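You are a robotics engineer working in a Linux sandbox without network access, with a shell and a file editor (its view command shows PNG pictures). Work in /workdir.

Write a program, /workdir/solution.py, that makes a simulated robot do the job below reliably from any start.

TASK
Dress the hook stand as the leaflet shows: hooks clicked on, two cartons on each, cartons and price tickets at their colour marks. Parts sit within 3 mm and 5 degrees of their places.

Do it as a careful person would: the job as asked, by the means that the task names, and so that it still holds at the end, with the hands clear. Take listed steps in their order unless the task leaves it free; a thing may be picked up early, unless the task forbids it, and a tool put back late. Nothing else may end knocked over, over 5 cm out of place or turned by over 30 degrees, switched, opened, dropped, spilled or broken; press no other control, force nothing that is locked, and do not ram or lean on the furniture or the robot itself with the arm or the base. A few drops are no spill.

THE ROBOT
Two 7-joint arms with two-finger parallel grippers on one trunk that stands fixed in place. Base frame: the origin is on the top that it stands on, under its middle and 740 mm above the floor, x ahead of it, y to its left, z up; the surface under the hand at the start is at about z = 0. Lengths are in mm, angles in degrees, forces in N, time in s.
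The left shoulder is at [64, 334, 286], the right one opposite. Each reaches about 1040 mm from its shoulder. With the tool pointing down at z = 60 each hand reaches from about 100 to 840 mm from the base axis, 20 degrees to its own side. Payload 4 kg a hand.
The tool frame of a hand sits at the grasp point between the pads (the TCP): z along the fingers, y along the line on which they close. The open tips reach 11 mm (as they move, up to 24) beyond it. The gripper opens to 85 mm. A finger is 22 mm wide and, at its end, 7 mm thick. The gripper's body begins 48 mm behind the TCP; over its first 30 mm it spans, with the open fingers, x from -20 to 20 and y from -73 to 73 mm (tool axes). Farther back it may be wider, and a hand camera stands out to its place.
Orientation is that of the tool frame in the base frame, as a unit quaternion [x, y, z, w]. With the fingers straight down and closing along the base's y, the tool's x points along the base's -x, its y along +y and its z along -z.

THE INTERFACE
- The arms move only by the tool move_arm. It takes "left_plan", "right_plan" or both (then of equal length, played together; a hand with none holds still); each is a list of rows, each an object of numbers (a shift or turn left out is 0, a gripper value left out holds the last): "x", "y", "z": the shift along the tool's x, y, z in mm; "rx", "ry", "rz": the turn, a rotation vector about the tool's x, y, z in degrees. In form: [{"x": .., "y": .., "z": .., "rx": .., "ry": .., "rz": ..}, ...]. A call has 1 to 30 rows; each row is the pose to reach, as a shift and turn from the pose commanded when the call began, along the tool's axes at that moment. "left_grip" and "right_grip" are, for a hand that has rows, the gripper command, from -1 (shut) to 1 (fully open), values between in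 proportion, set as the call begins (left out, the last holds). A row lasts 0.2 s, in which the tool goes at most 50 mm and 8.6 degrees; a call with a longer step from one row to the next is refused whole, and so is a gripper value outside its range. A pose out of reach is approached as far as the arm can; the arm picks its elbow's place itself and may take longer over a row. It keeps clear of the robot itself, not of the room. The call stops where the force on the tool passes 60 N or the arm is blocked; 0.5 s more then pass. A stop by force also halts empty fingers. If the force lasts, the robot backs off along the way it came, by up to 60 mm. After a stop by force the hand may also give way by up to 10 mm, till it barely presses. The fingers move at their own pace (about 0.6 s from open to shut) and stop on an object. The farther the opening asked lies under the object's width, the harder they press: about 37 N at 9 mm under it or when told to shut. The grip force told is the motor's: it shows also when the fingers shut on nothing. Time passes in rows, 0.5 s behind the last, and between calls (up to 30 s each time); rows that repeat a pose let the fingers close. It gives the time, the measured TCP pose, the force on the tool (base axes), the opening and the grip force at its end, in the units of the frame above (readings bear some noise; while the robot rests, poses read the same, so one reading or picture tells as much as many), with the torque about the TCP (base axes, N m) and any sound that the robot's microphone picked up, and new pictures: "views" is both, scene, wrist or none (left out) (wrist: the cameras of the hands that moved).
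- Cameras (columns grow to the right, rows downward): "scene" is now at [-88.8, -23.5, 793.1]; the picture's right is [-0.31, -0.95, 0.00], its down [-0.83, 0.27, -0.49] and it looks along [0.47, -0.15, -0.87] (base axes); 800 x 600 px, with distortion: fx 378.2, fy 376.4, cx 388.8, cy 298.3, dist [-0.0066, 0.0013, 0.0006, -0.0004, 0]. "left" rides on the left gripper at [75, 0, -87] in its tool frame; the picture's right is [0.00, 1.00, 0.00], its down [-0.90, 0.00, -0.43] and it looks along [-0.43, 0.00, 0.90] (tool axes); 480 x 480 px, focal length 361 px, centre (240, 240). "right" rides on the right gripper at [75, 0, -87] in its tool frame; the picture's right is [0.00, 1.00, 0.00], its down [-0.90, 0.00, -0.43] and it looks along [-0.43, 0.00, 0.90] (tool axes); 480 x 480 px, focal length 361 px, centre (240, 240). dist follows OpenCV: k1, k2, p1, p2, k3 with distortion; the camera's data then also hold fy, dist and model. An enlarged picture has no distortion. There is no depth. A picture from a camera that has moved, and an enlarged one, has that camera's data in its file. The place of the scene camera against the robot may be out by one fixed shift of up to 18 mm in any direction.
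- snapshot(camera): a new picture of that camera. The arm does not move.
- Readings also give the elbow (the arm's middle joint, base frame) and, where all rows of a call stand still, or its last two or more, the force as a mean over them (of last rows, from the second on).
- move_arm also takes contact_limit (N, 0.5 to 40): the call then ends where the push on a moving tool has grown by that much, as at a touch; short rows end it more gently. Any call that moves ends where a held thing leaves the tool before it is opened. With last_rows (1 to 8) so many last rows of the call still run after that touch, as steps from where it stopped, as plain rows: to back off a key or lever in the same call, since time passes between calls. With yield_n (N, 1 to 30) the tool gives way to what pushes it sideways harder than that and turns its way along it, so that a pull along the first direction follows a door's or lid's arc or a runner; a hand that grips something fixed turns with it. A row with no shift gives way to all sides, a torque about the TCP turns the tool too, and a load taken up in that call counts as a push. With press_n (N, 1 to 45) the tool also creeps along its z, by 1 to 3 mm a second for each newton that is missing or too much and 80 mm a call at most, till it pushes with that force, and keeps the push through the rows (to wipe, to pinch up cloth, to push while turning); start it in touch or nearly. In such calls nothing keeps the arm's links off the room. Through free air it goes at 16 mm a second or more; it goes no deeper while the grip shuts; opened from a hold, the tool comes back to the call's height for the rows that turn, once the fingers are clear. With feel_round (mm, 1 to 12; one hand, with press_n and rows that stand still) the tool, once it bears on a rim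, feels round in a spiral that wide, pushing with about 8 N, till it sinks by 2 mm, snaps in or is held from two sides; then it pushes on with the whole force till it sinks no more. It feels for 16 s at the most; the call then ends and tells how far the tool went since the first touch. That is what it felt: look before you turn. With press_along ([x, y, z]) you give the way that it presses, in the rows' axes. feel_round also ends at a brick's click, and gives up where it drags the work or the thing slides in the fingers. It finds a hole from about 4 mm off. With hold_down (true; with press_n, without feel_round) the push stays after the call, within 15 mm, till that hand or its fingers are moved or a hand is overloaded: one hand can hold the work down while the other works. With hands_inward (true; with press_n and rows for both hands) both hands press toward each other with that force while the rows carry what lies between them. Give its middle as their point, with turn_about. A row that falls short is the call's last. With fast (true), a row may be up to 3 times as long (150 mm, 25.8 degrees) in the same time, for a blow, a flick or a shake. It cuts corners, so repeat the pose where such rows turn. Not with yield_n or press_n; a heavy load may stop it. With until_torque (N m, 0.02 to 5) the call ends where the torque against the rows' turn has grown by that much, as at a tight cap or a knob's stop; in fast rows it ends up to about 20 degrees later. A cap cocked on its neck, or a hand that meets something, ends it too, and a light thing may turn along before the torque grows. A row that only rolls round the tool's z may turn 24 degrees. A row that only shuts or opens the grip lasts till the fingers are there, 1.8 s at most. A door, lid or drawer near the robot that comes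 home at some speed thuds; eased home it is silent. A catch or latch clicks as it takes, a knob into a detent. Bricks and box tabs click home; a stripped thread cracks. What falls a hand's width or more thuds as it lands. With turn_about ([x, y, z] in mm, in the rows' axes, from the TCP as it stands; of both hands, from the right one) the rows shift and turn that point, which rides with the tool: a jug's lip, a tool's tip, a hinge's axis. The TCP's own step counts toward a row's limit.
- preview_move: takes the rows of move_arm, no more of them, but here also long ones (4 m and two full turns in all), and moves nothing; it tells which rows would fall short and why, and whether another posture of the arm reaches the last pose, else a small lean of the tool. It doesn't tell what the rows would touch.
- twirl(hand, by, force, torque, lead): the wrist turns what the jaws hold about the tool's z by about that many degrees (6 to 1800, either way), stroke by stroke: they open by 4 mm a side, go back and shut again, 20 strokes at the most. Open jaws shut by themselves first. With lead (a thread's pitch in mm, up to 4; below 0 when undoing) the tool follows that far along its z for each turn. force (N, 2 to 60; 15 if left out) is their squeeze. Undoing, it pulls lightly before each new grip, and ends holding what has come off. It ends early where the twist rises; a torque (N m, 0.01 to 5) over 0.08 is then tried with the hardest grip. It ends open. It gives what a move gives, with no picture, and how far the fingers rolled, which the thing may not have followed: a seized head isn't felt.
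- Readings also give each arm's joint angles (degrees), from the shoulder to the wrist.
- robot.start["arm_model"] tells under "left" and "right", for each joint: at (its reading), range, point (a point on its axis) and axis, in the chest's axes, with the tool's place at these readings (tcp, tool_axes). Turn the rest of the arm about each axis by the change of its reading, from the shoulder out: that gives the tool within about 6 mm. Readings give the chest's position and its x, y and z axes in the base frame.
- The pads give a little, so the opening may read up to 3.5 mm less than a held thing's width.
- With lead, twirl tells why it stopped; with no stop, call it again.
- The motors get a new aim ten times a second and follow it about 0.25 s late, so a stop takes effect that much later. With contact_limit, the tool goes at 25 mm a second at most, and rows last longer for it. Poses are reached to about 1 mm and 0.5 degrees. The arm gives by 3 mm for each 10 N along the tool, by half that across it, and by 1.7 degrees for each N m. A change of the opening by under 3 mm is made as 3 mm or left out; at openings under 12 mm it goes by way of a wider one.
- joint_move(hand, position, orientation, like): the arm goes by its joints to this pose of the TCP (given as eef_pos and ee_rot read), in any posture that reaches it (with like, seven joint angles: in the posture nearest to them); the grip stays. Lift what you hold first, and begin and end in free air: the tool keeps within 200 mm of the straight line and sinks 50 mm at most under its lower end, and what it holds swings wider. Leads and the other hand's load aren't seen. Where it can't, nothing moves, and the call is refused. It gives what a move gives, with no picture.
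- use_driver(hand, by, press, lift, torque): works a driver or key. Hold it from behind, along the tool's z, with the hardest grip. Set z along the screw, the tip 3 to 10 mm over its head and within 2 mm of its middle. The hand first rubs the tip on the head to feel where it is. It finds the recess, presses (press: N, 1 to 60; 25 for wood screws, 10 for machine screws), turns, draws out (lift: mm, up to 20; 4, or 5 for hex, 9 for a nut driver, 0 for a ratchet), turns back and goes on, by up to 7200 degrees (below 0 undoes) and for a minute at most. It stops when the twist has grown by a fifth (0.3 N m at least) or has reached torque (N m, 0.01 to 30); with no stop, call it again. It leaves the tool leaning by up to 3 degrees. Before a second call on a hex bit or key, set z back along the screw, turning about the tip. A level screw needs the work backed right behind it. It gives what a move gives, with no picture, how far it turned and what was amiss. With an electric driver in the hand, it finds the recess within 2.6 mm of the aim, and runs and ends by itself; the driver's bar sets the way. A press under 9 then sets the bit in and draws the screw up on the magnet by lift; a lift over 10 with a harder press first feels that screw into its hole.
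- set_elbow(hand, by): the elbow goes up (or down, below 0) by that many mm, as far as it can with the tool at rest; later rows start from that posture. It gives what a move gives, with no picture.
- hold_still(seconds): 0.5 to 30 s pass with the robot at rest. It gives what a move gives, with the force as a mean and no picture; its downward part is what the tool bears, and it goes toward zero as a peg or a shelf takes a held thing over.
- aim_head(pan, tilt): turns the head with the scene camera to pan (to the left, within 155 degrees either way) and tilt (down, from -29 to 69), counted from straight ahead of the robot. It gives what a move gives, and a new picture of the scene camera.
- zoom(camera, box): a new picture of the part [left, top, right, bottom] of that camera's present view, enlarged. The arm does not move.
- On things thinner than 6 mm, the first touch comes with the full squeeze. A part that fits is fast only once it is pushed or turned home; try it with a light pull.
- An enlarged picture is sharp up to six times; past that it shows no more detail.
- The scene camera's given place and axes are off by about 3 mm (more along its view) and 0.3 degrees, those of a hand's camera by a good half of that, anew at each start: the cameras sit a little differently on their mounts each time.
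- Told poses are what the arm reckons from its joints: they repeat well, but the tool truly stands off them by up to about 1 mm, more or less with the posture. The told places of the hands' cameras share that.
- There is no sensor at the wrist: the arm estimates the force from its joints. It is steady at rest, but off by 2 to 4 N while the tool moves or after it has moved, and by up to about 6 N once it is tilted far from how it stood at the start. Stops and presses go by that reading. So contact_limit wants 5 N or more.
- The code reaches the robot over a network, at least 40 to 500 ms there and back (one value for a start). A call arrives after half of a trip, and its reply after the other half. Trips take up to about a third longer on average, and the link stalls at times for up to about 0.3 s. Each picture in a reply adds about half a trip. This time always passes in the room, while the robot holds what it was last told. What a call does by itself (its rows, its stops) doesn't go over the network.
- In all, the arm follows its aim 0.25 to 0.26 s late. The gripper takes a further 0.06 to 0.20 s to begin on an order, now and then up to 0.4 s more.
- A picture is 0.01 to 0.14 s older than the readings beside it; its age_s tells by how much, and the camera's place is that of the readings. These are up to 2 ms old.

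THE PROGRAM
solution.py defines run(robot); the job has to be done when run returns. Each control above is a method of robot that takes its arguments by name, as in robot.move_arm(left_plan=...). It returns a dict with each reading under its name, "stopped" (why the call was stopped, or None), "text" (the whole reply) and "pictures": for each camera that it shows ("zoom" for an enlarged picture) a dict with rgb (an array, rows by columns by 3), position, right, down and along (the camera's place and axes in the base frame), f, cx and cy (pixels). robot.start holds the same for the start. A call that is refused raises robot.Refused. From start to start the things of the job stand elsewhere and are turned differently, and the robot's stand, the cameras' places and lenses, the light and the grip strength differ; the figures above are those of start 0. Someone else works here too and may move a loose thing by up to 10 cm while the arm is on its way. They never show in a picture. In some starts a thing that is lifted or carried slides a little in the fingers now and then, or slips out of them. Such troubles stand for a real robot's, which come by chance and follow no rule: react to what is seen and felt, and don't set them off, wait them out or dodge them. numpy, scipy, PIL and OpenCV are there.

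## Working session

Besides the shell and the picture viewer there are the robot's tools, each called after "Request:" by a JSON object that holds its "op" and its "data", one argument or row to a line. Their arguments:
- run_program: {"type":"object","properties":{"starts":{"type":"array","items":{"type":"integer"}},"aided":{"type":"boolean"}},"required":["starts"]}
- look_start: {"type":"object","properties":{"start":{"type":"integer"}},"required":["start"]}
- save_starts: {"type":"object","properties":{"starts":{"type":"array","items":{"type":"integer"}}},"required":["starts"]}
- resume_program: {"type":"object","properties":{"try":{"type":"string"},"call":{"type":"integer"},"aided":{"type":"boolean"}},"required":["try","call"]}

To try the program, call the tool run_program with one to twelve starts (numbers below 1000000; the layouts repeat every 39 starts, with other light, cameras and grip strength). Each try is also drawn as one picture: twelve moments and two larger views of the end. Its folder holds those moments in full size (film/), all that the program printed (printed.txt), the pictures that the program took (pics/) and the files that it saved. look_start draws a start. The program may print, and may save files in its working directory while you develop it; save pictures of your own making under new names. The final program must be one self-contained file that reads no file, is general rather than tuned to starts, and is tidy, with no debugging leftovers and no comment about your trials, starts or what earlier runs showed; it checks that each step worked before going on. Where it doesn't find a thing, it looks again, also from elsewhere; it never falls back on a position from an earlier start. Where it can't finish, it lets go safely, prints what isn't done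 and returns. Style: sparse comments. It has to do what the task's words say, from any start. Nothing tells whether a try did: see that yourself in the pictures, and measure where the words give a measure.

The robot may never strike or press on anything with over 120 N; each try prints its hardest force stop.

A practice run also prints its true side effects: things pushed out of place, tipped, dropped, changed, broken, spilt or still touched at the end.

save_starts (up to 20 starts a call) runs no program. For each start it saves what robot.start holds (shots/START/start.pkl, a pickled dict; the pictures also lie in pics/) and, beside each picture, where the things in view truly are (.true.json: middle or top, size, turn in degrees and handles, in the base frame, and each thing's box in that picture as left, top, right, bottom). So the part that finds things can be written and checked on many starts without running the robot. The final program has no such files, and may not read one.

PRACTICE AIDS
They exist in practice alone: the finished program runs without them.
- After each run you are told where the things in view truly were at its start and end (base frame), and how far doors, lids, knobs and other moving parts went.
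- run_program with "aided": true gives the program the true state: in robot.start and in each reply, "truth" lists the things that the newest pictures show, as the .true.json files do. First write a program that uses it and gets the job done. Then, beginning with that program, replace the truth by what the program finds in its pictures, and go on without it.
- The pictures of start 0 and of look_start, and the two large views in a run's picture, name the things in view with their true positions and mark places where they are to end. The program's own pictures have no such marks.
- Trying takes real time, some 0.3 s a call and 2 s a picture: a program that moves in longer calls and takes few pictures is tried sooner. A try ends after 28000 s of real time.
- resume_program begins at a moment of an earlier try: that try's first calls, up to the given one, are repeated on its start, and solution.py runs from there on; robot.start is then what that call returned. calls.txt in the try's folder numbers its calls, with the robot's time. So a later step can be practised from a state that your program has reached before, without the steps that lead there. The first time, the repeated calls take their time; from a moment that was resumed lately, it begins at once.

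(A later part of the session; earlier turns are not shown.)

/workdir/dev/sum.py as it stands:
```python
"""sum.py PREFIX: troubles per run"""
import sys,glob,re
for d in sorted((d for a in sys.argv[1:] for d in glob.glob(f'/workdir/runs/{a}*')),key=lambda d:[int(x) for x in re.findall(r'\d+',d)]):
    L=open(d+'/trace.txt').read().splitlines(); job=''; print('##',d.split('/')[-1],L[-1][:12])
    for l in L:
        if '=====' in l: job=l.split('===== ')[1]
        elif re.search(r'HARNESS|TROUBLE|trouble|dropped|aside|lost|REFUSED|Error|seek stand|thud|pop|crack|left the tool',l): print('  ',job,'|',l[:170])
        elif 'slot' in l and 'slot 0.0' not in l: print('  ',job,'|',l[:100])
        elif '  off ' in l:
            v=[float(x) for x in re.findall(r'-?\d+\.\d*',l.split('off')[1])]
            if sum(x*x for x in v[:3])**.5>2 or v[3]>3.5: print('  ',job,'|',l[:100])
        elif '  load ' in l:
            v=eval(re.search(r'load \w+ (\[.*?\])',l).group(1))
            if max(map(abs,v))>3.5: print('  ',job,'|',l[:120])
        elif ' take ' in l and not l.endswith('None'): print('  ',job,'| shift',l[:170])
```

Request:
{"op": "run_program", "data": {
  "starts": [0,7,11,13]
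}}

```text
start 0: the program ran to its end; ended at 649 s after 284 calls; force stops 0; side effects: none; picture: runs/019_start0/film.png
truly, at the start (base frame, mm): plaster carton middle [433.0, -698.0, 49.0], turned -33.0 degrees; plaster carton middle [294.0, 147.0, 49.0], turned -141.0 degrees; plaster ticket middle [165.0, -24.0, 27.0], turned 69.0 degrees; floss carton middle [437.0, -3.0, 49.0], turned 138.0 degrees; floss carton middle [390.0, -616.0, 49.0], turned -67.0 degrees; floss ticket middle [232.0, -50.0, 27.0], turned 69.0 degrees; bud carton middle [355.0, -726.0, 49.0], turned 159.0 degrees; bud carton middle [355.0, 81.0, 49.0], turned -159.0 degrees; bud ticket middle [132.0, -11.0, 27.0], turned 69.0 degrees; hair tie carton middle [313.0, 249.0, 49.0], turned 47.0 degrees; hair tie carton middle [284.0, -619.0, 49.0], turned 81.0 degrees; hair tie ticket middle [199.0, -37.0, 27.0], turned 69.0 degrees; loop hook middle [413.0, -535.0, 11.0], turned 90.0 degrees; loop hook middle [245.0, -539.0, 11.0], turned 75.0 degrees; loop hook middle [188.0, -618.0, 11.0], turned 97.0 degrees; loop hook middle [365.0, -65.0, 11.0], turned 97.0 degrees
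truly, at the end (base frame, mm): plaster carton middle [310.0, -429.0, 119.0], turned 90.0 degrees; plaster carton middle [283.0, -429.0, 117.0], turned 90.0 degrees; plaster ticket middle [279.0, -417.0, 14.0], turned 142.0 degrees; floss carton middle [283.0, -343.0, 116.0], turned 91.0 degrees; floss carton middle [310.0, -343.0, 119.0], turned -87.0 degrees; floss ticket middle [293.0, -266.0, 14.0], turned -172.0 degrees; bud carton middle [282.0, -256.0, 116.0], turned 90.0 degrees; bud carton middle [310.0, -257.0, 119.0], turned -90.0 degrees; bud ticket middle [373.0, -256.0, 31.0], turned 90.0 degrees; hair tie carton middle [309.0, -170.0, 119.0], turned -90.0 degrees; hair tie carton middle [283.0, -171.0, 117.0], turned 90.0 degrees; hair tie ticket middle [373.0, -170.0, 31.0], turned 91.0 degrees; loop hook middle [294.0, -257.0, 165.0], turned 90.0 degrees; loop hook middle [294.0, -171.0, 165.0], turned 89.0 degrees; loop hook middle [294.0, -343.0, 165.0], turned 89.0 degrees; loop hook middle [294.0, -428.0, 165.0], turned 91.0 degrees
The stand is dressed.
calls 284 clock 649.2 cpu 47

start 7: the program ran to its end; ended at 1086 s after 405 calls; force stops 0; side effects: none; picture: runs/019_start7/film.png
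truly, at the start (base frame, mm): plaster carton middle [420.0, -636.0, 49.0], turned 163.0 degrees; plaster carton middle [239.0, 128.0, 49.0], turned -178.0 degrees; plaster ticket middle [126.0, -2.0, 27.0], turned 125.0 degrees; floss carton middle [468.0, 0.0, 49.0], turned -77.0 degrees; floss ticket middle [186.0, 39.0, 27.0], turned 125.0 degrees; bud carton middle [286.0, -787.0, 49.0], turned 23.0 degrees; bud carton middle [430.0, 140.0, 49.0], turned -122.0 degrees; bud ticket middle [97.0, -23.0, 27.0], turned 125.0 degrees; hair tie carton middle [496.0, 92.0, 49.0], turned 61.0 degrees; hair tie carton middle [319.0, -647.0, 49.0], turned 93.0 degrees; hair tie ticket middle [156.0, 18.0, 27.0], turned 125.0 degrees; loop hook middle [479.0, -532.0, 11.0], turned 87.0 degrees; loop hook middle [316.0, -475.0, 11.0], turned 90.0 degrees; loop hook middle [230.0, -537.0, 11.0], turned 85.0 degrees; loop hook middle [349.0, -1.0, 11.0], turned 97.0 degrees; hook stand middle [355.0, -250.0, 90.0], turned 90.0 degrees
truly, at the end (base frame, mm): plaster carton middle [360.0, -379.0, 119.0], turned -90.0 degrees; plaster carton middle [333.0, -379.0, 117.0], turned 90.0 degrees; plaster ticket middle [423.0, -378.0, 31.0], turned 91.0 degrees; floss carton middle [360.0, -293.0, 119.0], turned -89.0 degrees; floss carton middle [331.0, -293.0, 116.0], turned 90.0 degrees; floss ticket middle [423.0, -292.0, 31.0], turned 91.0 degrees; bud carton middle [359.0, -207.0, 119.0], turned 90.0 degrees; bud carton middle [332.0, -207.0, 117.0], turned 90.0 degrees; bud ticket middle [416.0, -120.0, 30.0], turned 90.0 degrees; hair tie carton middle [316.0, -121.0, 115.0], turned -89.0 degrees; hair tie carton middle [359.0, -121.0, 119.0], turned -90.0 degrees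; hair tie ticket middle [424.0, -120.0, 31.0], turned 90.0 degrees; loop hook middle [343.0, -293.0, 165.0], turned 91.0 degrees; loop hook middle [343.0, -121.0, 165.0], turned 91.0 degrees; loop hook middle [344.0, -378.0, 165.0], turned 91.0 degrees; loop hook middle [343.0, -207.0, 165.0], turned 90.0 degrees
The stand is dressed.
calls 405 clock 1085.6 cpu 93

start 11: the program ran to its end; ended at 1474 s after 487 calls; force stops 0; side effects: none; picture: runs/019_start11/film.png
truly, at the start (base frame, mm): plaster carton middle [346.0, -531.0, 49.0], turned 48.0 degrees; plaster carton middle [149.0, 214.0, 49.0], turned 77.0 degrees; plaster ticket middle [112.0, 112.0, 27.0], turned 79.0 degrees; floss carton middle [384.0, 90.0, 49.0], turned 7.0 degrees; floss carton middle [360.0, -643.0, 49.0], turned -155.0 degrees; floss ticket middle [183.0, 98.0, 27.0], turned 79.0 degrees; bud carton middle [271.0, -591.0, 49.0], turned -112.0 degrees; bud carton middle [298.0, 182.0, 49.0], turned 127.0 degrees; bud ticket middle [77.0, 119.0, 27.0], turned 79.0 degrees; hair tie carton middle [224.0, 320.0, 49.0], turned 25.0 degrees; hair tie ticket middle [148.0, 105.0, 27.0], turned 79.0 degrees; loop hook middle [381.0, -458.0, 11.0], turned 91.0 degrees; loop hook middle [234.0, -470.0, 11.0], turned 78.0 degrees; loop hook middle [68.0, -447.0, 11.0], turned 122.0 degrees; loop hook middle [291.0, 53.0, 11.0], turned 79.0 degrees; hook stand middle [255.0, -200.0, 90.0], turned 90.0 degrees
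truly, at the end (base frame, mm): plaster carton middle [260.0, -329.0, 119.0], turned 90.0 degrees; plaster carton middle [232.0, -330.0, 116.0], turned 90.0 degrees; plaster ticket middle [323.0, -330.0, 31.0], turned 90.0 degrees; floss carton middle [384.0, 90.0, 49.0], turned 7.0 degrees; floss carton middle [360.0, -643.0, 49.0], turned -155.0 degrees; floss ticket middle [323.0, -243.0, 31.0], turned 90.0 degrees; bud carton middle [260.0, -157.0, 119.0], turned -90.0 degrees; bud carton middle [233.0, -157.0, 117.0], turned 90.0 degrees; bud ticket middle [323.0, -157.0, 31.0], turned 90.0 degrees; hair tie carton middle [233.0, -71.0, 117.0], turned 90.0 degrees; hair tie carton middle [261.0, -70.0, 119.0], turned 90.0 degrees; hair tie ticket middle [323.0, -71.0, 31.0], turned 90.0 degrees; loop hook middle [244.0, -157.0, 165.0], turned 90.0 degrees; loop hook middle [56.0, -550.0, 13.0], turned -101.0 degrees; loop hook middle [244.0, -71.0, 165.0], turned 90.0 degrees; loop hook middle [244.0, -329.0, 165.0], turned 89.0 degrees
The stand is dressed.
calls 487 clock 1473.5 cpu 179

start 13: the program ran to its end; ended at 1082 s after 430 calls; force stops 0; side effects: none; picture: runs/019_start13/film.png
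truly, at the start (base frame, mm): plaster carton middle [487.0, -595.0, 49.0], turned -26.0 degrees; plaster carton middle [446.0, 281.0, 49.0], turned -161.0 degrees; plaster ticket middle [240.0, 35.0, 27.0], turned 101.0 degrees; floss carton middle [460.0, 72.0, 49.0], turned 55.0 degrees; floss carton middle [420.0, -697.0, 49.0], turned 86.0 degrees; floss ticket middle [311.0, 50.0, 27.0], turned 101.0 degrees; bud carton middle [480.0, -688.0, 49.0], turned 16.0 degrees; bud carton middle [241.0, 160.0, 49.0], turned 58.0 degrees; bud ticket middle [205.0, 28.0, 27.0], turned 101.0 degrees; hair tie carton middle [461.0, 189.0, 49.0], turned 113.0 degrees; hair tie carton middle [375.0, -626.0, 49.0], turned 103.0 degrees; hair tie ticket middle [275.0, 42.0, 27.0], turned 101.0 degrees; loop hook middle [463.0, -529.0, 11.0], turned 95.0 degrees; loop hook middle [246.0, -480.0, 11.0], turned 82.0 degrees; loop hook middle [254.0, -577.0, 11.0], turned 123.0 degrees; loop hook middle [480.0, -20.0, 11.0], turned 90.0 degrees
truly, at the end (base frame, mm): plaster carton middle [360.0, -378.0, 119.0], turned -90.0 degrees; plaster carton middle [332.0, -378.0, 116.0], turned -90.0 degrees; floss carton middle [361.0, -292.0, 119.0], turned 90.0 degrees; floss carton middle [333.0, -292.0, 117.0], turned 90.0 degrees; floss ticket middle [423.0, -293.0, 31.0], turned 89.0 degrees; bud carton middle [333.0, -205.0, 117.0], turned -90.0 degrees; bud carton middle [361.0, -206.0, 119.0], turned 90.0 degrees; bud ticket middle [423.0, -206.0, 31.0], turned 89.0 degrees; hair tie carton middle [462.0, 189.0, 49.0], turned 114.0 degrees; hair tie ticket middle [423.0, -121.0, 31.0], turned 89.0 degrees; loop hook middle [344.0, -205.0, 165.0], turned 90.0 degrees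; loop hook middle [289.0, -366.0, 19.0], turned -123.0 degrees; loop hook middle [344.0, -377.0, 165.0], turned 90.0 degrees; loop hook middle [344.0, -291.0, 165.0], turned 91.0 degrees; hook stand middle [355.0, -249.0, 90.0], turned 90.0 degrees; ticket holder middle [258.0, 39.0, 8.0], turned 101.0 degrees
The stand is dressed.
calls 430 clock 1082.0 cpu 115
```

```bash
cd /workdir; python3 dev/sum.py 019 | grep -v "slot -0.8\|  load " | cut -c1-190
```

```text
## 019_start0 [284  649.2]
   hook at the yellow mark | shift [ 54  131.8] take metal [206.3, -530.7, 0.1, -15.2, 5.0, 0.4] worth 2.0 lean [-90.0, 8.0, 180.0] 36.3 2 [189.2, -740.0, 0.6, 0.1, 5.0, 0.0]
   back blue carton | [110  251.1] HARNESS drop blue [347.7, -109.7, 199.4, 63.9, -2.5, 0.0] stand [93.3, 191.8, 199.3, 63.8, -2.5, 0.0]
   back blue carton | [111  252.3]   !  ['heard: thud']
   back blue carton | [112  253.5] trouble the held thing left the tool
   back blue carton | [113  255.1] dropped [ 345. -174.    0.]
   back yellow carton | [137  318.9] HARNESS drop yellow [356.5, -171.7, 126.2, 0.2, 0.2, 0.2] stand [101.5, 129.7, 126.1, 0.2, 0.2, 0.2]
   back yellow carton | [138  320.1]   !  ['heard: thud']
   back yellow carton | [139  321.3] trouble the held thing left the tool
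   back yellow carton | [141  325.2] dropped [ 359. -171.    0.]
   back yellow carton | shift [148  341.7] take yellow [358.6, -153.7, 22.0, 43.1, -89.1, -53.8] worth -16.5 lean [180.0, 44.0, -0.0] 70 4 [425.0, 60.0, 11.0, 0.0, -90.0, 0.0]
   front blue carton | shift [198  456.9] take blue [338.7, -76.1, 8.3, -47.0, -89.1, 19.1] worth -11.4 lean [0.0, 52.0, 180.0] 64 2 [220.0, 100.0, 0.0, 0.0, 0.0, 0.0]
   red ticket | [241  561.0] HARNESS drop red [374.0, -430.7, 199.4, 0.1, 0.1, -0.0] stand [119.1, -129.2, 199.3, 0.1, 0.1, -0.0]
   red ticket | [242  562.4]   !  ['heard: thud']
   red ticket | [243  563.8] trouble the held thing left the tool
   red ticket | [245  566.9] dropped [ 383. -428.    0.]
   red ticket | [246  568.5] TROUBLE there is no place to look from
   green ticket | [254  589.7] HARNESS drop green [297.6, -316.5, 229.2, 35.8, -4.2, 1.2] stand [42.4, -14.9, 229.1, 35.8, -4.2, 1.2]
   green ticket | [255  590.8]   !  ['heard: thud']
   green ticket | [256  592.4] trouble the held thing left the tool
   green ticket | [257  594.0] dropped [ 346. -331.    0.]
   green ticket | [258  595.6] TROUBLE there is no place to look from
   red ticket | [279  641.2] TROUBLE there is no place to look from
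   red ticket | [280  643.0] HARNESS skip red ticket
   red ticket | [280  643.0] TROUBLE there is no place to look from
   green ticket | [281  644.6] TROUBLE there is no place to look from
   green ticket | [282  646.2] HARNESS skip green ticket
   green ticket | [282  646.2] TROUBLE there is no place to look from
## 019_start7 [404 1084.1]
   hook at the yellow mark | shift [ 59  142.7] take metal [276.7, -476.8, 0.0, 0.2, 4.4, 0.0] worth 2.0 lean [-90.0, 16.0, 180.0] 36.3 2 [389.2, -540.0, 0.6, -0.1, 5.0, 0.0]
   hook at the yellow mark | [ 79  182.0] HARNESS drop metal [305.5, -122.5, 183.8, 0.0, 0.1, 0.3] stand [0.2, 129.1, 184.2, 0.1, 0.1, 0.3]
   hook at the yellow mark | [ 81  185.2] trouble the held thing left the tool
   hook at the yellow mark | [ 84  188.4] dropped [ 312. -121.    0.]
   front red carton | [145  327.0] HARNESS drop red [429.7, -550.1, 200.2, 51.5, -5.3, -1.1] stand [124.2, -298.3, 200.2, 51.6, -5.3, -1.1]
   front red carton | [146  328.1]   !  ['heard: thud']
   front red carton | [147  329.4] trouble the held thing left the tool
   front red carton | [148  331.0] dropped [ 425. -472.    0.]
   front yellow carton | [197  450.8] HARNESS drop yellow [406.7, -121.7, 150.3, -0.1, -0.2, -0.1] stand [100.6, 130.2, 150.3, 0.0, -0.2, -0.1]
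   front yellow carton | [198  452.0]   !  ['heard: thud']
   front yellow carton | [199  453.2] trouble the held thing left the tool
   front yellow carton | [201  457.1] dropped [ 412. -122.    0.]
   front yellow carton | shift [208  477.1] take yellow [403.6, -121.6, 22.5, 72.3, -89.5, -72.2] worth -12.2 lean [180.0, 40.0, -0.0] 76 4 [385.0, 60.0, 11.0, -0.0, -90.0, 0.0]
   front yellow carton | [220  507.6] TROUBLE the arm falls short
   front yellow carton | shift [234  546.4] take yellow [375.8, 54.3, 10.5, -10.8, -89.4, 4.7] worth 2.0 lean [0.0, 52.0, 180.0] 76 2 [340.0, 60.0, 0.0, -0.0, 0.0, 0.0]
   front yellow carton | [260  602.7]   off [-13.7  -0.2   0. ] 0.6
   back yellow carton | [260  602.7] TROUBLE there is no way to take the part
   back yellow carton | [286  714.5] TROUBLE there is no way to take the part
   back yellow carton | [308  799.4] HARNESS skip back yellow carton
   back yellow carton | [308  799.4] TROUBLE there is no way to take the part
   blue ticket | shift [330  846.9] take blue [97.7, -24.3, 7.0, 34.7, 0.3, -0.1] worth -5.9 lean [0.0, 52.0, 180.0] 60 4 [100.0, 140.0, 0.0, 0.2, 0.0, 0.0]
   blue ticket | [337  866.2] HARNESS drop blue [118.4, -10.3, 40.0, 34.8, 0.6, -0.2] stand [-185.4, 242.2, 40.0, 34.5, 0.6, -0.2]
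   blue ticket | [339  869.1] TROUBLE the held thing left the tool
   blue ticket | [343  875.7] dropped [147.  10.   0.]
   blue ticket | [360  944.0] TROUBLE there is no way to take the part
   yellow ticket | [371  968.6]   off [0.3 0.4 5.6] 2.4
   yellow ticket | [371  968.6] TROUBLE there is no place to look from
   blue ticket | [386 1027.6] TROUBLE there is no way to take the part
   blue ticket | [402 1080.8] HARNESS skip blue ticket
   blue ticket | [402 1080.8] TROUBLE there is no way to take the part
   yellow ticket | [403 1082.5] TROUBLE there is no place to look from
   yellow ticket | [404 1084.1] HARNESS skip yellow ticket
   yellow ticket | [404 1084.1] TROUBLE there is no place to look from
## 019_start11 [487 1473.5]
   hook at the red mark | [ 35  134.7] HARNESS drop metal [151.3, -370.2, 199.8, -9.5, 1.5, -0.4] stand [-54.3, -171.1, 199.8, -9.4, 1.5, -0.4]
   hook at the red mark | [ 36  136.0]   !  ['heard: thud']
   hook at the red mark | [ 37  137.4] trouble the held thing left the tool
   hook at the red mark | [ 38  138.9] dropped [ 213. -328.    0.]
   hook at the green mark | [116  396.2]   ! stopped in row 1 (right hand): the held thing left the tool; the commanded pose is now the measured one []
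   hook at the green mark | [116  396.2] TROUBLE stopped in row 1 (right hand): the held thing left the tool; the commanded pose is now the measured one
   hook at the green mark | [118  399.5] dropped [ 359. -459.    0.]
   hook at the green mark | [137  458.2] HARNESS drop metal [203.1, -243.1, 199.7, 0.0, 0.1, 0.2] stand [-1.9, -43.2, 200.5, 0.1, 0.1, 0.2]
   hook at the green mark | [138  459.2]   !  ['heard: thud']
   hook at the green mark | [139  460.5] trouble the held thing left the tool
   hook at the green mark | [140  462.1] dropped [ 218. -243.    0.]
   hook at the blue mark | shift [153  512.3] take metal [232.5, -155.7, 13.4, 137.0, 6.2, 0.5] worth 0.3 lean [-180.0, 32.0, -180.0] 52 4 [170.8, -740.1, 0.6, 179.9, 5.0, 0.0]
   hook at the yellow mark | shift [232  761.9] take metal [33.8, -466.5, 0.3, 32.8, 4.8, 0.2] worth 2.0 lean [-90.0, 32.0, 180.0] 36.3 2 [109.2, -740.0, 0.6, -0.1, 5.0, 0.0]
   hook at the yellow mark | [271  881.3] HARNESS drop metal [205.9, -71.6, 185.3, -0.1, 0.3, -0.0] stand [0.5, 128.4, 185.9, 0.0, 0.3, -0.0]
   hook at the yellow mark | [273  884.5] trouble the held thing left the tool
   hook at the yellow mark | [276  887.8] dropped [212. -72.   0.]
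   hook at the green mark | [312 1028.4] TROUBLE there is no way to take the part
   hook at the green mark | [333 1110.6] TROUBLE there is no way to take the part
   hook at the green mark | [349 1167.0] HARNESS skip hook at the green mark
   hook at the green mark | [349 1167.0] TROUBLE there is no way to take the part
   front red carton | [393 1266.7] HARNESS drop red [346.0, -530.6, 132.8, -42.2, -0.5, -0.0] stand [140.9, -330.9, 133.3, -42.1, -0.5, -0.0]
   front red carton | [394 1268.2]   !  ['heard: thud']
   front red carton | [395 1269.3] TROUBLE the held thing left the tool
   front red carton | [397 1271.7] dropped [ 348. -533.    0.]
   front yellow carton | [431 1350.7] trouble the carton caught on the hook
## 019_start13 [430 1082.0]
   hook at the red mark | [ 33  125.7] HARNESS drop metal [304.7, -378.4, 183.0, -0.2, -0.3, 0.2] stand [1.1, -128.4, 183.3, -0.3, -0.3, 0.2]
   hook at the red mark | [ 35  128.9]   ! stopped in row 2 (right hand): the held thing left the tool; the commanded pose is now the measured one []
   hook at the red mark | [ 35  128.9] trouble the held thing left the tool
   hook at the red mark | [ 38  132.3] dropped [ 312. -379.    0.]
   hook at the yellow mark | [ 82  222.7] HARNESS drop metal [241.8, -388.1, 230.7, -3.3, 1.5, -1.7] stand [-62.2, -138.9, 230.5, -3.3, 1.5, -1.7]
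   hook at the yellow mark | [ 84  226.8] trouble the held thing left the tool
   hook at the yellow mark | [ 85  228.4] dropped [ 285. -270.    0.]
   hook at the yellow mark | [103  294.9] TROUBLE there is no way to take the part
   hook at the yellow mark | [121  356.2] TROUBLE there is no way to take the part
   hook at the yellow mark | [141  427.4] HARNESS skip hook at the yellow mark
   hook at the yellow mark | [141  427.4] TROUBLE there is no way to take the part
   back green carton | [160  473.9] HARNESS drop green [451.7, 4.7, 200.3, 127.4, -2.0, -0.9] stand [147.6, 253.8, 200.3, 127.5, -2.0, -0.9]
   back green carton | [161  475.0]   !  ['heard: thud']
   back green carton | [162  476.4] trouble the held thing left the tool
   back green carton | [163  478.0] dropped [438. -71.   0.]
   back green carton | [177  515.8] HARNESS drop green [405.2, -292.8, 77.1, -0.1, -0.2, 0.0] stand [101.5, -43.8, 77.1, -0.1, -0.2, 0.0]
   back green carton | [179  519.6] trouble the held thing left the tool
   back green carton | [182  524.8] dropped [ 370. -291.    0.]
   back green carton | shift [200  568.2] take green [395.7, -293.2, 22.8, 68.0, -89.1, -67.6] worth -15.9 lean [180.0, 40.0, -0.0] 76 4 [408.9, -745.5, 11.0, 50.0, -90.0, 0.0]
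   back green carton | shift [213  598.0] take green [408.9, -745.5, 11.0, 50.0, -90.0, 0.0] worth 2.0 lean [0.0, 52.0, 180.0] 76 2 [300.0, -740.0, 0.0, -0.0, 0.0, 0.0]
   front green carton | shift [249  679.7] take green [519.3, 89.7, 10.7, 38.5, -89.0, -72.8] worth -8.0 lean [180.0, 88.0, -0.0] 76 2 [465.0, 59.9, 11.0, -0.1, -90.0, 0.0]
   front green carton | shift [260  703.2] take green [465.0, 59.9, 11.0, -0.1, -90.0, 0.0] worth 2.0 lean [0.0, 52.0, 180.0] 76 2 [420.0, 60.0, 0.0, -25.1, 0.0, 0.0]
   front green carton | [277  738.3] HARNESS drop green [421.1, 59.9, 72.4, -25.7, 0.1, -0.1] stand [117.0, 308.9, 72.7, -25.6, 0.1, -0.1]
   front green carton | [279  740.7] TROUBLE the held thing left the tool
   front green carton | [281  743.1] dropped [425.  59.   0.]
   front green carton | [286  760.2] TROUBLE there is no way to take the part
   front green carton | [302  799.2] TROUBLE there is no way to take the part
   front green carton | shift [307  822.5] take green [404.9, 29.5, 26.4, -32.9, -0.2, 90.0] worth -8.0 lean [-90.0, 88.0, -0.0] 44 2 [201.0, 220.8, 27.0, 25.0, 0.0, 90.0]
   front green carton | shift [318  846.6] take green [201.0, 220.8, 27.0, 25.0, 0.0, 90.0] worth 2.0 lean [90.0, 52.0, 180.0] 44 2 [220.0, 180.0, 0.0, -90.0, 0.0, 0.0]
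   front green carton | [326  866.3]   ! stopped in row 6 (right hand): the held thing left the tool; the commanded pose is now the measured one ['heard: thud']
   front green carton | [326  866.3] TROUBLE stopped in row 6 (right hand): the held thing left the tool; the commanded pose is now the measured one
   front green carton | [328  869.5] dropped [230. 181.   0.]
   red ticket | [355  939.6] HARNESS drop red [423.2, -377.7, 200.0, 0.0, -0.2, 0.2] stand [119.0, -128.1, 199.9, 0.1, -0.2, 0.2]
   red ticket | [356  941.3]   !  ['heard: thud']
   red ticket | [357  942.9] trouble the held thing left the tool
   red ticket | [358  944.5] dropped [ 432. -379.    0.]
   red ticket | [359  945.9] TROUBLE there is no place to look from
   green ticket | [367  965.1] trouble the part has slid
   green ticket | [371  973.3] HARNESS drop green [422.4, -291.3, 31.1, 0.2, -0.3, 0.1] stand [118.6, -42.2, 31.5, 0.2, -0.3, 0.1]
   green ticket | [373  976.4] trouble the held thing left the tool
   green ticket | [381  989.7]   slot -1.6 8.7 [ 2.  -0.3 -0.3]
   green ticket | [385  994.6]   slot -2.4 10.2 [0.5 0.9 0.1]
   green ticket | [387  997.1]   slot 0.8 7.8 [ 1.8 -1.  -0.3]
   green ticket | [388  997.9] trouble the ticket caught on its slot
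   red ticket | [427 1077.2] TROUBLE there is no place to look from
   red ticket | [428 1079.0] HARNESS skip red ticket
   red ticket | [428 1079.0] TROUBLE there is no place to look from
```

```bash
cd /workdir; awk -F'[][ ]+' '$2>=140 && $2<=153 || $2>=290 && $2<=315' runs/019_start11/trace.txt | grep -v "travel\|stand \[" | cut -c1-170 | head -60; echo; awk -F'[][ ]+' '$2>=85 && $2<=104' runs/019_start13/trace.txt | grep -v "travel\|stand \[" | cut -c1-170 | head -50
```

```text
[140  462.1] dropped [ 218. -243.    0.]
[141  464.1]   examine hook at the green mark [-1.7, 0.3, 1.5, -0.1, 2.4, 0.1] [  0.08 144.    -0.  ] 7
[141  464.1] ===== hook at the blue mark
[142  467.8] study metal [ 179. -375.   17.] 227
[143  471.6] study metal [ 186. -418.   88.] 346
[144  474.3] study metal [  88. -491.  166.] 2176
[144  474.3]   try 284 0.44 [75.0, -477.7, 202.2, -131.2, 72.5, -127.9] [73.6, -477.9, 203.1, -134.1, 70.2, -132.4] [  0.39 294.     0.13]
[144  474.3]   try 284 0.44 [72.6, -484.5, 197.6, -145.2, 77.7, -141.2] [69.6, -484.5, 199.8, -146.9, 74.7, -134.1] [  0.4  283.     0.14]
[144  474.3]   try 284 0.44 [101.7, -484.8, 198.5, -161.3, 69.6, 36.2] [105.6, -482.7, 197.6, -153.2, 63.3, 24.7] [  0.58 353.     0.26]
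[144  474.3]   try 284 0.44 [81.6, -475.6, 206.2, -137.6, 67.8, -127.1] [84.8, -476.3, 207.4, -143.5, 66.0, -124.9] [  0.36 256.     0.13]
[144  474.3]   try 284 0.42 [87.7, -471.1, 209.7, -145.2, 68.1, -108.7] [91.3, -472.2, 214.4, -146.4, 64.1, -116.1] [  0.42 246.     0.14]
[145  479.6] study metal [ -14. -506.   26.] 6383
[145  479.6]   try 284 0.84 [-3.7, -504.6, 17.5, 91.4, 2.9, -89.9] [-1.8, -508.1, 14.2, 86.8, 1.2, -90.5] [  0.36 535.     0.1 ]
[145  479.6]   try 284 0.83 [-3.3, -510.1, 16.9, 86.0, -3.6, -91.2] [-2.7, -509.0, 14.7, 83.0, 0.3, -92.6] [  0.52 514.     0.19]
[145  479.6]   try 284 0.83 [-3.2, -504.0, 16.7, 91.5, -6.1, -91.7] [0.4, -505.2, 19.3, 95.2, -8.3, -101.8] [  0.33 493.     0.12]
[145  479.6]   try 284 0.82 [-3.2, -505.6, 16.1, 88.5, -12.7, -87.4] [0.4, -506.9, 21.2, 87.8, -13.3, -106.0] [  0.36 522.     0.12]
[145  479.6]   try 284 0.81 [-3.2, -513.6, 17.5, 86.1, -13.8, -90.2] [-3.3, -514.5, 12.8, 83.0, -21.9, -90.5] [  0.43 478.     0.16]
[146  484.2] study metal [ -21. -502.   25.] 11383
[146  484.2]   try 284 0.87 [-5.4, -509.6, 17.3, 84.8, -3.0, -88.7] [-2.7, -509.2, 14.7, 82.9, 0.3, -92.5] [  0.5  655.     0.17]
[146  484.2]   try 284 0.86 [-8.2, -506.1, 12.7, 86.1, -14.9, -57.0] [-9.3, -502.6, 7.3, 84.0, -25.4, -44.9] [  0.4  658.     0.18]
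[146  484.2]   try 284 0.84 [-30.1, -506.4, 17.3, 74.4, 4.2, 87.1] [-30.8, -509.2, 16.9, 74.3, 4.0, 86.0] [  0.29 595.     0.08]
[146  484.2]   try 284 0.84 [-27.0, -499.6, 22.5, 75.6, 8.0, 107.0] [-27.6, -503.5, 21.2, 76.4, 9.2, 107.2] [  0.31 591.     0.03]
[146  484.2]   try 284 0.84 [-13.6, -505.2, 30.0, 81.9, 11.4, -159.2] [-10.5, -508.6, 25.3, 83.1, 6.7, -140.1] [  0.39 627.     0.13]
[147  489.1] study metal [ 345. -322.   17.] 423
[148  492.1] study metal [ 346. -277.   27.] 84
[149  496.9] study metal [ 452. -382.    3.] 14
[150  499.3] study metal [ 243. -143.   42.] 396
[152  507.9] study metal [ 217. -140.   32.] 1024
[153  512.3] study metal [ 217. -140.   27.] 818
[153  512.3]   try 284 0.64 [231.5, -154.0, 13.9, 136.7, 5.9, -1.6] [232.5, -155.7, 13.4, 137.0, 6.2, 0.5] [  0.74 424.     0.78]
[153  512.3]   try 284 0.5 [234.1, -152.1, 14.3, 139.0, 5.0, -24.4] [232.5, -155.7, 13.4, 137.1, 6.1, 0.4] [  0.74 423.     0.78]
[153  512.3]   try 284 0.49 [229.4, -157.8, 17.9, 135.2, 8.1, 17.4] [232.5, -155.7, 13.4, 137.0, 6.1, 0.5] [  0.73 423.     0.77]
[153  512.3]   try 284 0.45 [240.3, -145.3, 23.9, 135.3, 6.0, -70.2] [240.4, -146.4, 22.9, 134.2, 4.7, -84.1] [  0.59 391.     0.46]
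[153  512.3]   try 284 0.33 [221.9, -162.4, 29.5, 135.4, 6.6, 98.7] [224.2, -161.7, 26.8, 137.3, 2.2, 96.9] [  0.45 409.     0.39]
[153  512.3]   made out 284 metal [232.5, -155.7, 13.4, 137.0, 6.2, 0.5]
[153  512.3] take metal [232.5, -155.7, 13.4, 137.0, 6.2, 0.5] worth 0.3 lean [-180.0, 32.0, -180.0] 52 4 [170.8, -740.1, 0.6, 179.9, 5.0, 0.0]
[290  943.5] study metal [172. -17.  10.] 5
[292  951.7]   examine hook at the yellow mark [-0.3, 0.3, 1.2, 0.4, -0.1, -0.2] [  0.98 120.     0.85] 1
[293  954.3]   ! stopped in row 3 (right hand): the force on the tool changed by as much as was asked; the commanded pose now lies on the row's line, as far along as t ['
[293  954.3]   press [-0.0, -0.2, -0.3, 0.1, 0.1, 0.0] [-0.7  1.   3.2] heard: snap
[295  956.7] ===== hook at the green mark
[296  961.6] sweep [ 320. -560.   20.] 15
[298  971.6] sweep [ 0.  0. 20.] 15
[299  974.4] study metal [180. -62.  22.] 6
[300  977.9] sweep [200. -20.  20.] 15
[301  983.4] sweep [-260. -200.   20.] 15
[303  994.7] sweep [ 200. -580.   20.] 15
[305 1004.6] sweep [ 100. -340.   20.] 15
[306 1007.6] sweep [300. 180.  20.] 15
[312 1028.4] sweep [-200. -860.   20.] 15
[312 1028.4] TROUBLE there is no way to take the part
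[313 1030.3] ===== hook at the green mark
[315 1041.0] study metal [ 169. -132.    8.] 137

[ 85  228.4] dropped [ 285. -270.    0.]
[ 85  228.4] ===== hook at the yellow mark
[ 86  230.5] study metal [ 160. -520.   46.] 1583
[ 87  233.6] study metal [ 139. -525.   21.] 11541
[ 88  238.0] study metal [  49. -595.   68.] 13616
[ 88  238.0]   try 284 0.98 [67.1, -578.0, 65.2, 108.1, 9.5, -96.7] [72.7, -578.3, 64.4, 102.6, 5.5, -92.3] [  0.23 432.     0.04]
[ 88  238.0]   try 284 0.98 [47.0, -584.7, 73.7, 99.4, 3.4, 154.0] [34.9, -588.7, 68.3, 105.6, 9.2, 155.2] [  0.24 397.     0.09]
[ 88  238.0]   try 284 0.98 [35.7, -575.1, 68.3, 25.9, -22.2, 174.1] [41.8, -569.6, 68.9, 22.8, -22.1, 169.6] [  0.16 274.     0.06]
[ 88  238.0]   try 284 0.98 [54.0, -587.0, 61.8, 98.2, 8.2, -102.9] [49.6, -587.4, 61.3, 103.3, 11.2, -115.2] [  0.21 414.     0.04]
[ 88  238.0]   try 284 0.98 [31.2, -585.3, 66.4, 11.9, -23.9, 165.7] [31.5, -587.6, 66.5, 0.7, -21.6, 169.0] [  0.2  332.     0.04]
[ 89  241.6] study metal [ -42. -672.   26.] 12093
[ 89  241.6]   try 284 0.95 [-47.4, -602.7, 29.8, -18.6, -24.0, 172.8] [-53.8, -615.7, 25.4, -17.4, -22.4, -171.4] [  0.38 351.     0.1 ]
[ 89  241.6]   try 284 0.94 [-36.1, -609.1, 7.3, -5.4, -40.9, -2.4] [-28.6, -613.9, 9.9, 8.5, -43.6, -11.0] [  0.33 362.     0.04]
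[ 89  241.6]   try 284 0.94 [-40.7, -608.0, 22.1, -7.6, -28.9, 9.2] [-48.3, -614.4, 20.7, -20.8, -25.8, 11.0] [  0.29 360.     0.09]
[ 89  241.6]   try 284 0.93 [-35.0, -615.4, 7.2, 6.7, -20.6, 2.3] [-37.7, -614.0, 1.0, -27.2, -26.5, 11.8] [  0.32 373.     0.17]
[ 89  241.6]   try 284 0.92 [-35.9, -614.5, 9.8, -10.5, -47.7, -12.3] [-40.7, -616.3, 3.4, -16.1, -46.0, 6.9] [  0.28 382.     0.07]
[ 90  245.7] study metal [ 333. -380.   41.] 329
[ 91  248.7] study metal [ 224. -493.   64.] 581
[ 92  252.2] study metal [ 134. -471.   29.] 6567
[ 92  252.2]   try 284 0.86 [140.7, -446.1, 22.0, -90.8, 11.4, 84.1] [133.2, -441.7, 15.5, -86.7, 11.0, 80.3] [  0.38 340.     0.22]
[ 92  252.2]   try 284 0.86 [136.6, -446.1, 6.4, -88.9, 7.5, 21.3] [139.8, -447.1, 3.3, -87.4, 5.3, 11.8] [  0.62 333.     0.25]
[ 92  252.2]   try 284 0.85 [143.0, -447.2, 25.4, -87.7, 6.4, 116.9] [141.7, -450.1, 29.3, -86.5, 11.3, 156.6] [  0.46 342.     0.21]
[ 92  252.2]   try 284 0.85 [146.5, -446.0, 19.1, -81.5, 7.5, 97.7] [148.7, -444.5, 14.5, -82.1, 5.9, 83.9] [  0.59 342.     0.2 ]
[ 92  252.2]   try 284 0.85 [142.8, -448.4, 31.3, -88.9, 11.9, 95.3] [132.4, -443.4, 30.0, -83.5, 14.7, 95.3] [  0.46 318.     0.26]
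[ 93  258.6] study metal [  50. -481.   30.] 14979
[ 93  258.6]   try 284 0.86 [73.9, -436.1, 26.0, -7.0, -18.0, 74.6] [78.4, -431.7, 27.8, -10.8, -16.8, 85.3] [  0.33 386.     0.05]
[ 93  258.6]   try 284 0.84 [70.4, -438.5, 30.4, -2.7, -1.7, 127.8] [68.1, -433.3, 27.6, -4.2, -5.7, 121.0] [  0.34 454.     0.09]
[ 93  258.6]   try 284 0.82 [100.3, -432.8, 33.9, -152.3, 22.6, -72.6] [100.4, -430.0, 34.9, -152.4, 25.5, -81.0] [  0.27 316.     0.17]
[ 93  258.6]   try 284 0.82 [69.0, -440.2, 45.3, 2.8, 23.9, 124.1] [76.6, -434.1, 50.2, -1.2, 29.2, 117.9] [  0.39 524.     0.2 ]
[ 93  258.6]   try 284 0.82 [98.1, -458.2, 41.6, -162.2, 4.6, 117.6] [97.6, -456.6, 37.3, -163.1, 0.9, 106.5] [  0.23 364.     0.12]
[ 94  262.3] study metal [  72. -467.   54.] 18828
[ 94  262.3]   try 284 0.83 [83.0, -432.8, 47.4, -9.0, 31.5, 97.0] [82.4, -431.6, 48.1, -6.2, 29.6, 99.8] [  0.42 672.     0.14]
[ 94  262.3]   try 284 0.83 [90.7, -434.4, 59.4, -5.0, 42.5, 97.9] [93.3, -441.0, 66.4, 5.1, 48.7, 111.2] [  0.46 672.     0.12]
[ 94  262.3]   try 284 0.83 [77.8, -432.6, 26.2, -10.2, -11.5, 79.2] [70.6, -435.5, 25.4, -4.2, -14.1, 84.5] [  0.32 505.     0.09]
[ 94  262.3]   try 284 0.82 [94.7, -438.4, 66.0, 2.9, 48.0, 119.1] [96.9, -444.0, 69.9, 11.6, 50.8, 133.9] [  0.44 689.     0.13]
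[ 94  262.3]   try 284 0.78 [85.2, -435.6, 16.2, -16.9, -59.1, 91.6] [86.7, -438.1, 16.8, -9.1, -60.0, 94.4] [  0.43 508.     0.15]
[ 95  266.6] study metal [ 265. -280.   14.] 74
[ 96  270.2] study metal [ 265. -351.   34.] 1472
[ 98  276.2] study metal [ 151. -454.   25.] 697
[ 99  279.2] study metal [ 132. -474.   27.] 8596
[ 99  279.2]   try 284 0.79 [134.0, -441.6, 11.0, -169.7, -75.7, -94.4] [131.5, -439.5, 6.1, -160.0, -79.9, -108.7] [  0.46 420.     0.25]
[ 99  279.2]   try 284 0.78 [138.4, -442.1, 16.5, -177.6, -60.9, -110.9] [139.9, -443.2, 16.2, 172.6, -61.7, -93.6] [  0.49 392.     0.19]
[ 99  279.2]   try 284 0.78 [150.3, -447.0, 15.3, -87.0, 4.1, 88.3] [150.1, -447.3, 14.3, -80.7, -0.7, 81.5] [  0.57 372.     0.21]
[ 99  279.2]   try 284 0.77 [146.7, -447.0, 18.5, 171.2, -62.8, -137.9] [148.1, -446.6, 15.1, 169.4, -58.9, -140.1] [  0.43 388.     0.23]
[ 99  279.2]   try 284 0.77 [134.3, -448.5, 0.9, -80.9, 5.3, 1.8] [138.2, -446.0, -0.2, -87.3, 10.9, 16.5] [  0.41 389.     0.12]
[100  282.2] study metal [ 136. -474.   25.] 8135
[100  282.2]   try 284 0.83 [143.3, -443.4, 19.3, -179.7, -58.2, -128.5] [144.2, -441.0, 11.4, 179.0, -58.9, -123.1] [  0.5  544.     0.29]
[100  282.2]   try 284 0.82 [138.6, -442.0, 13.8, -173.3, -69.8, -109.3] [137.3, -439.8, 8.7, -161.7, -74.4, -120.8] [  0.45 552.     0.26]
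[100  282.2]   try 284 0.82 [148.8, -449.7, 16.6, -83.6, 6.2, 92.5] [149.2, -450.1, 9.9, -82.4, 3.5, 75.5] [  0.47 481.     0.22]
[100  282.2]   try 284 0.81 [136.6, -449.0, 2.3, -83.1, 6.8, 8.1] [140.0, -445.8, 1.3, -84.0, 5.0, 23.8] [  0.44 535.     0.19]
```

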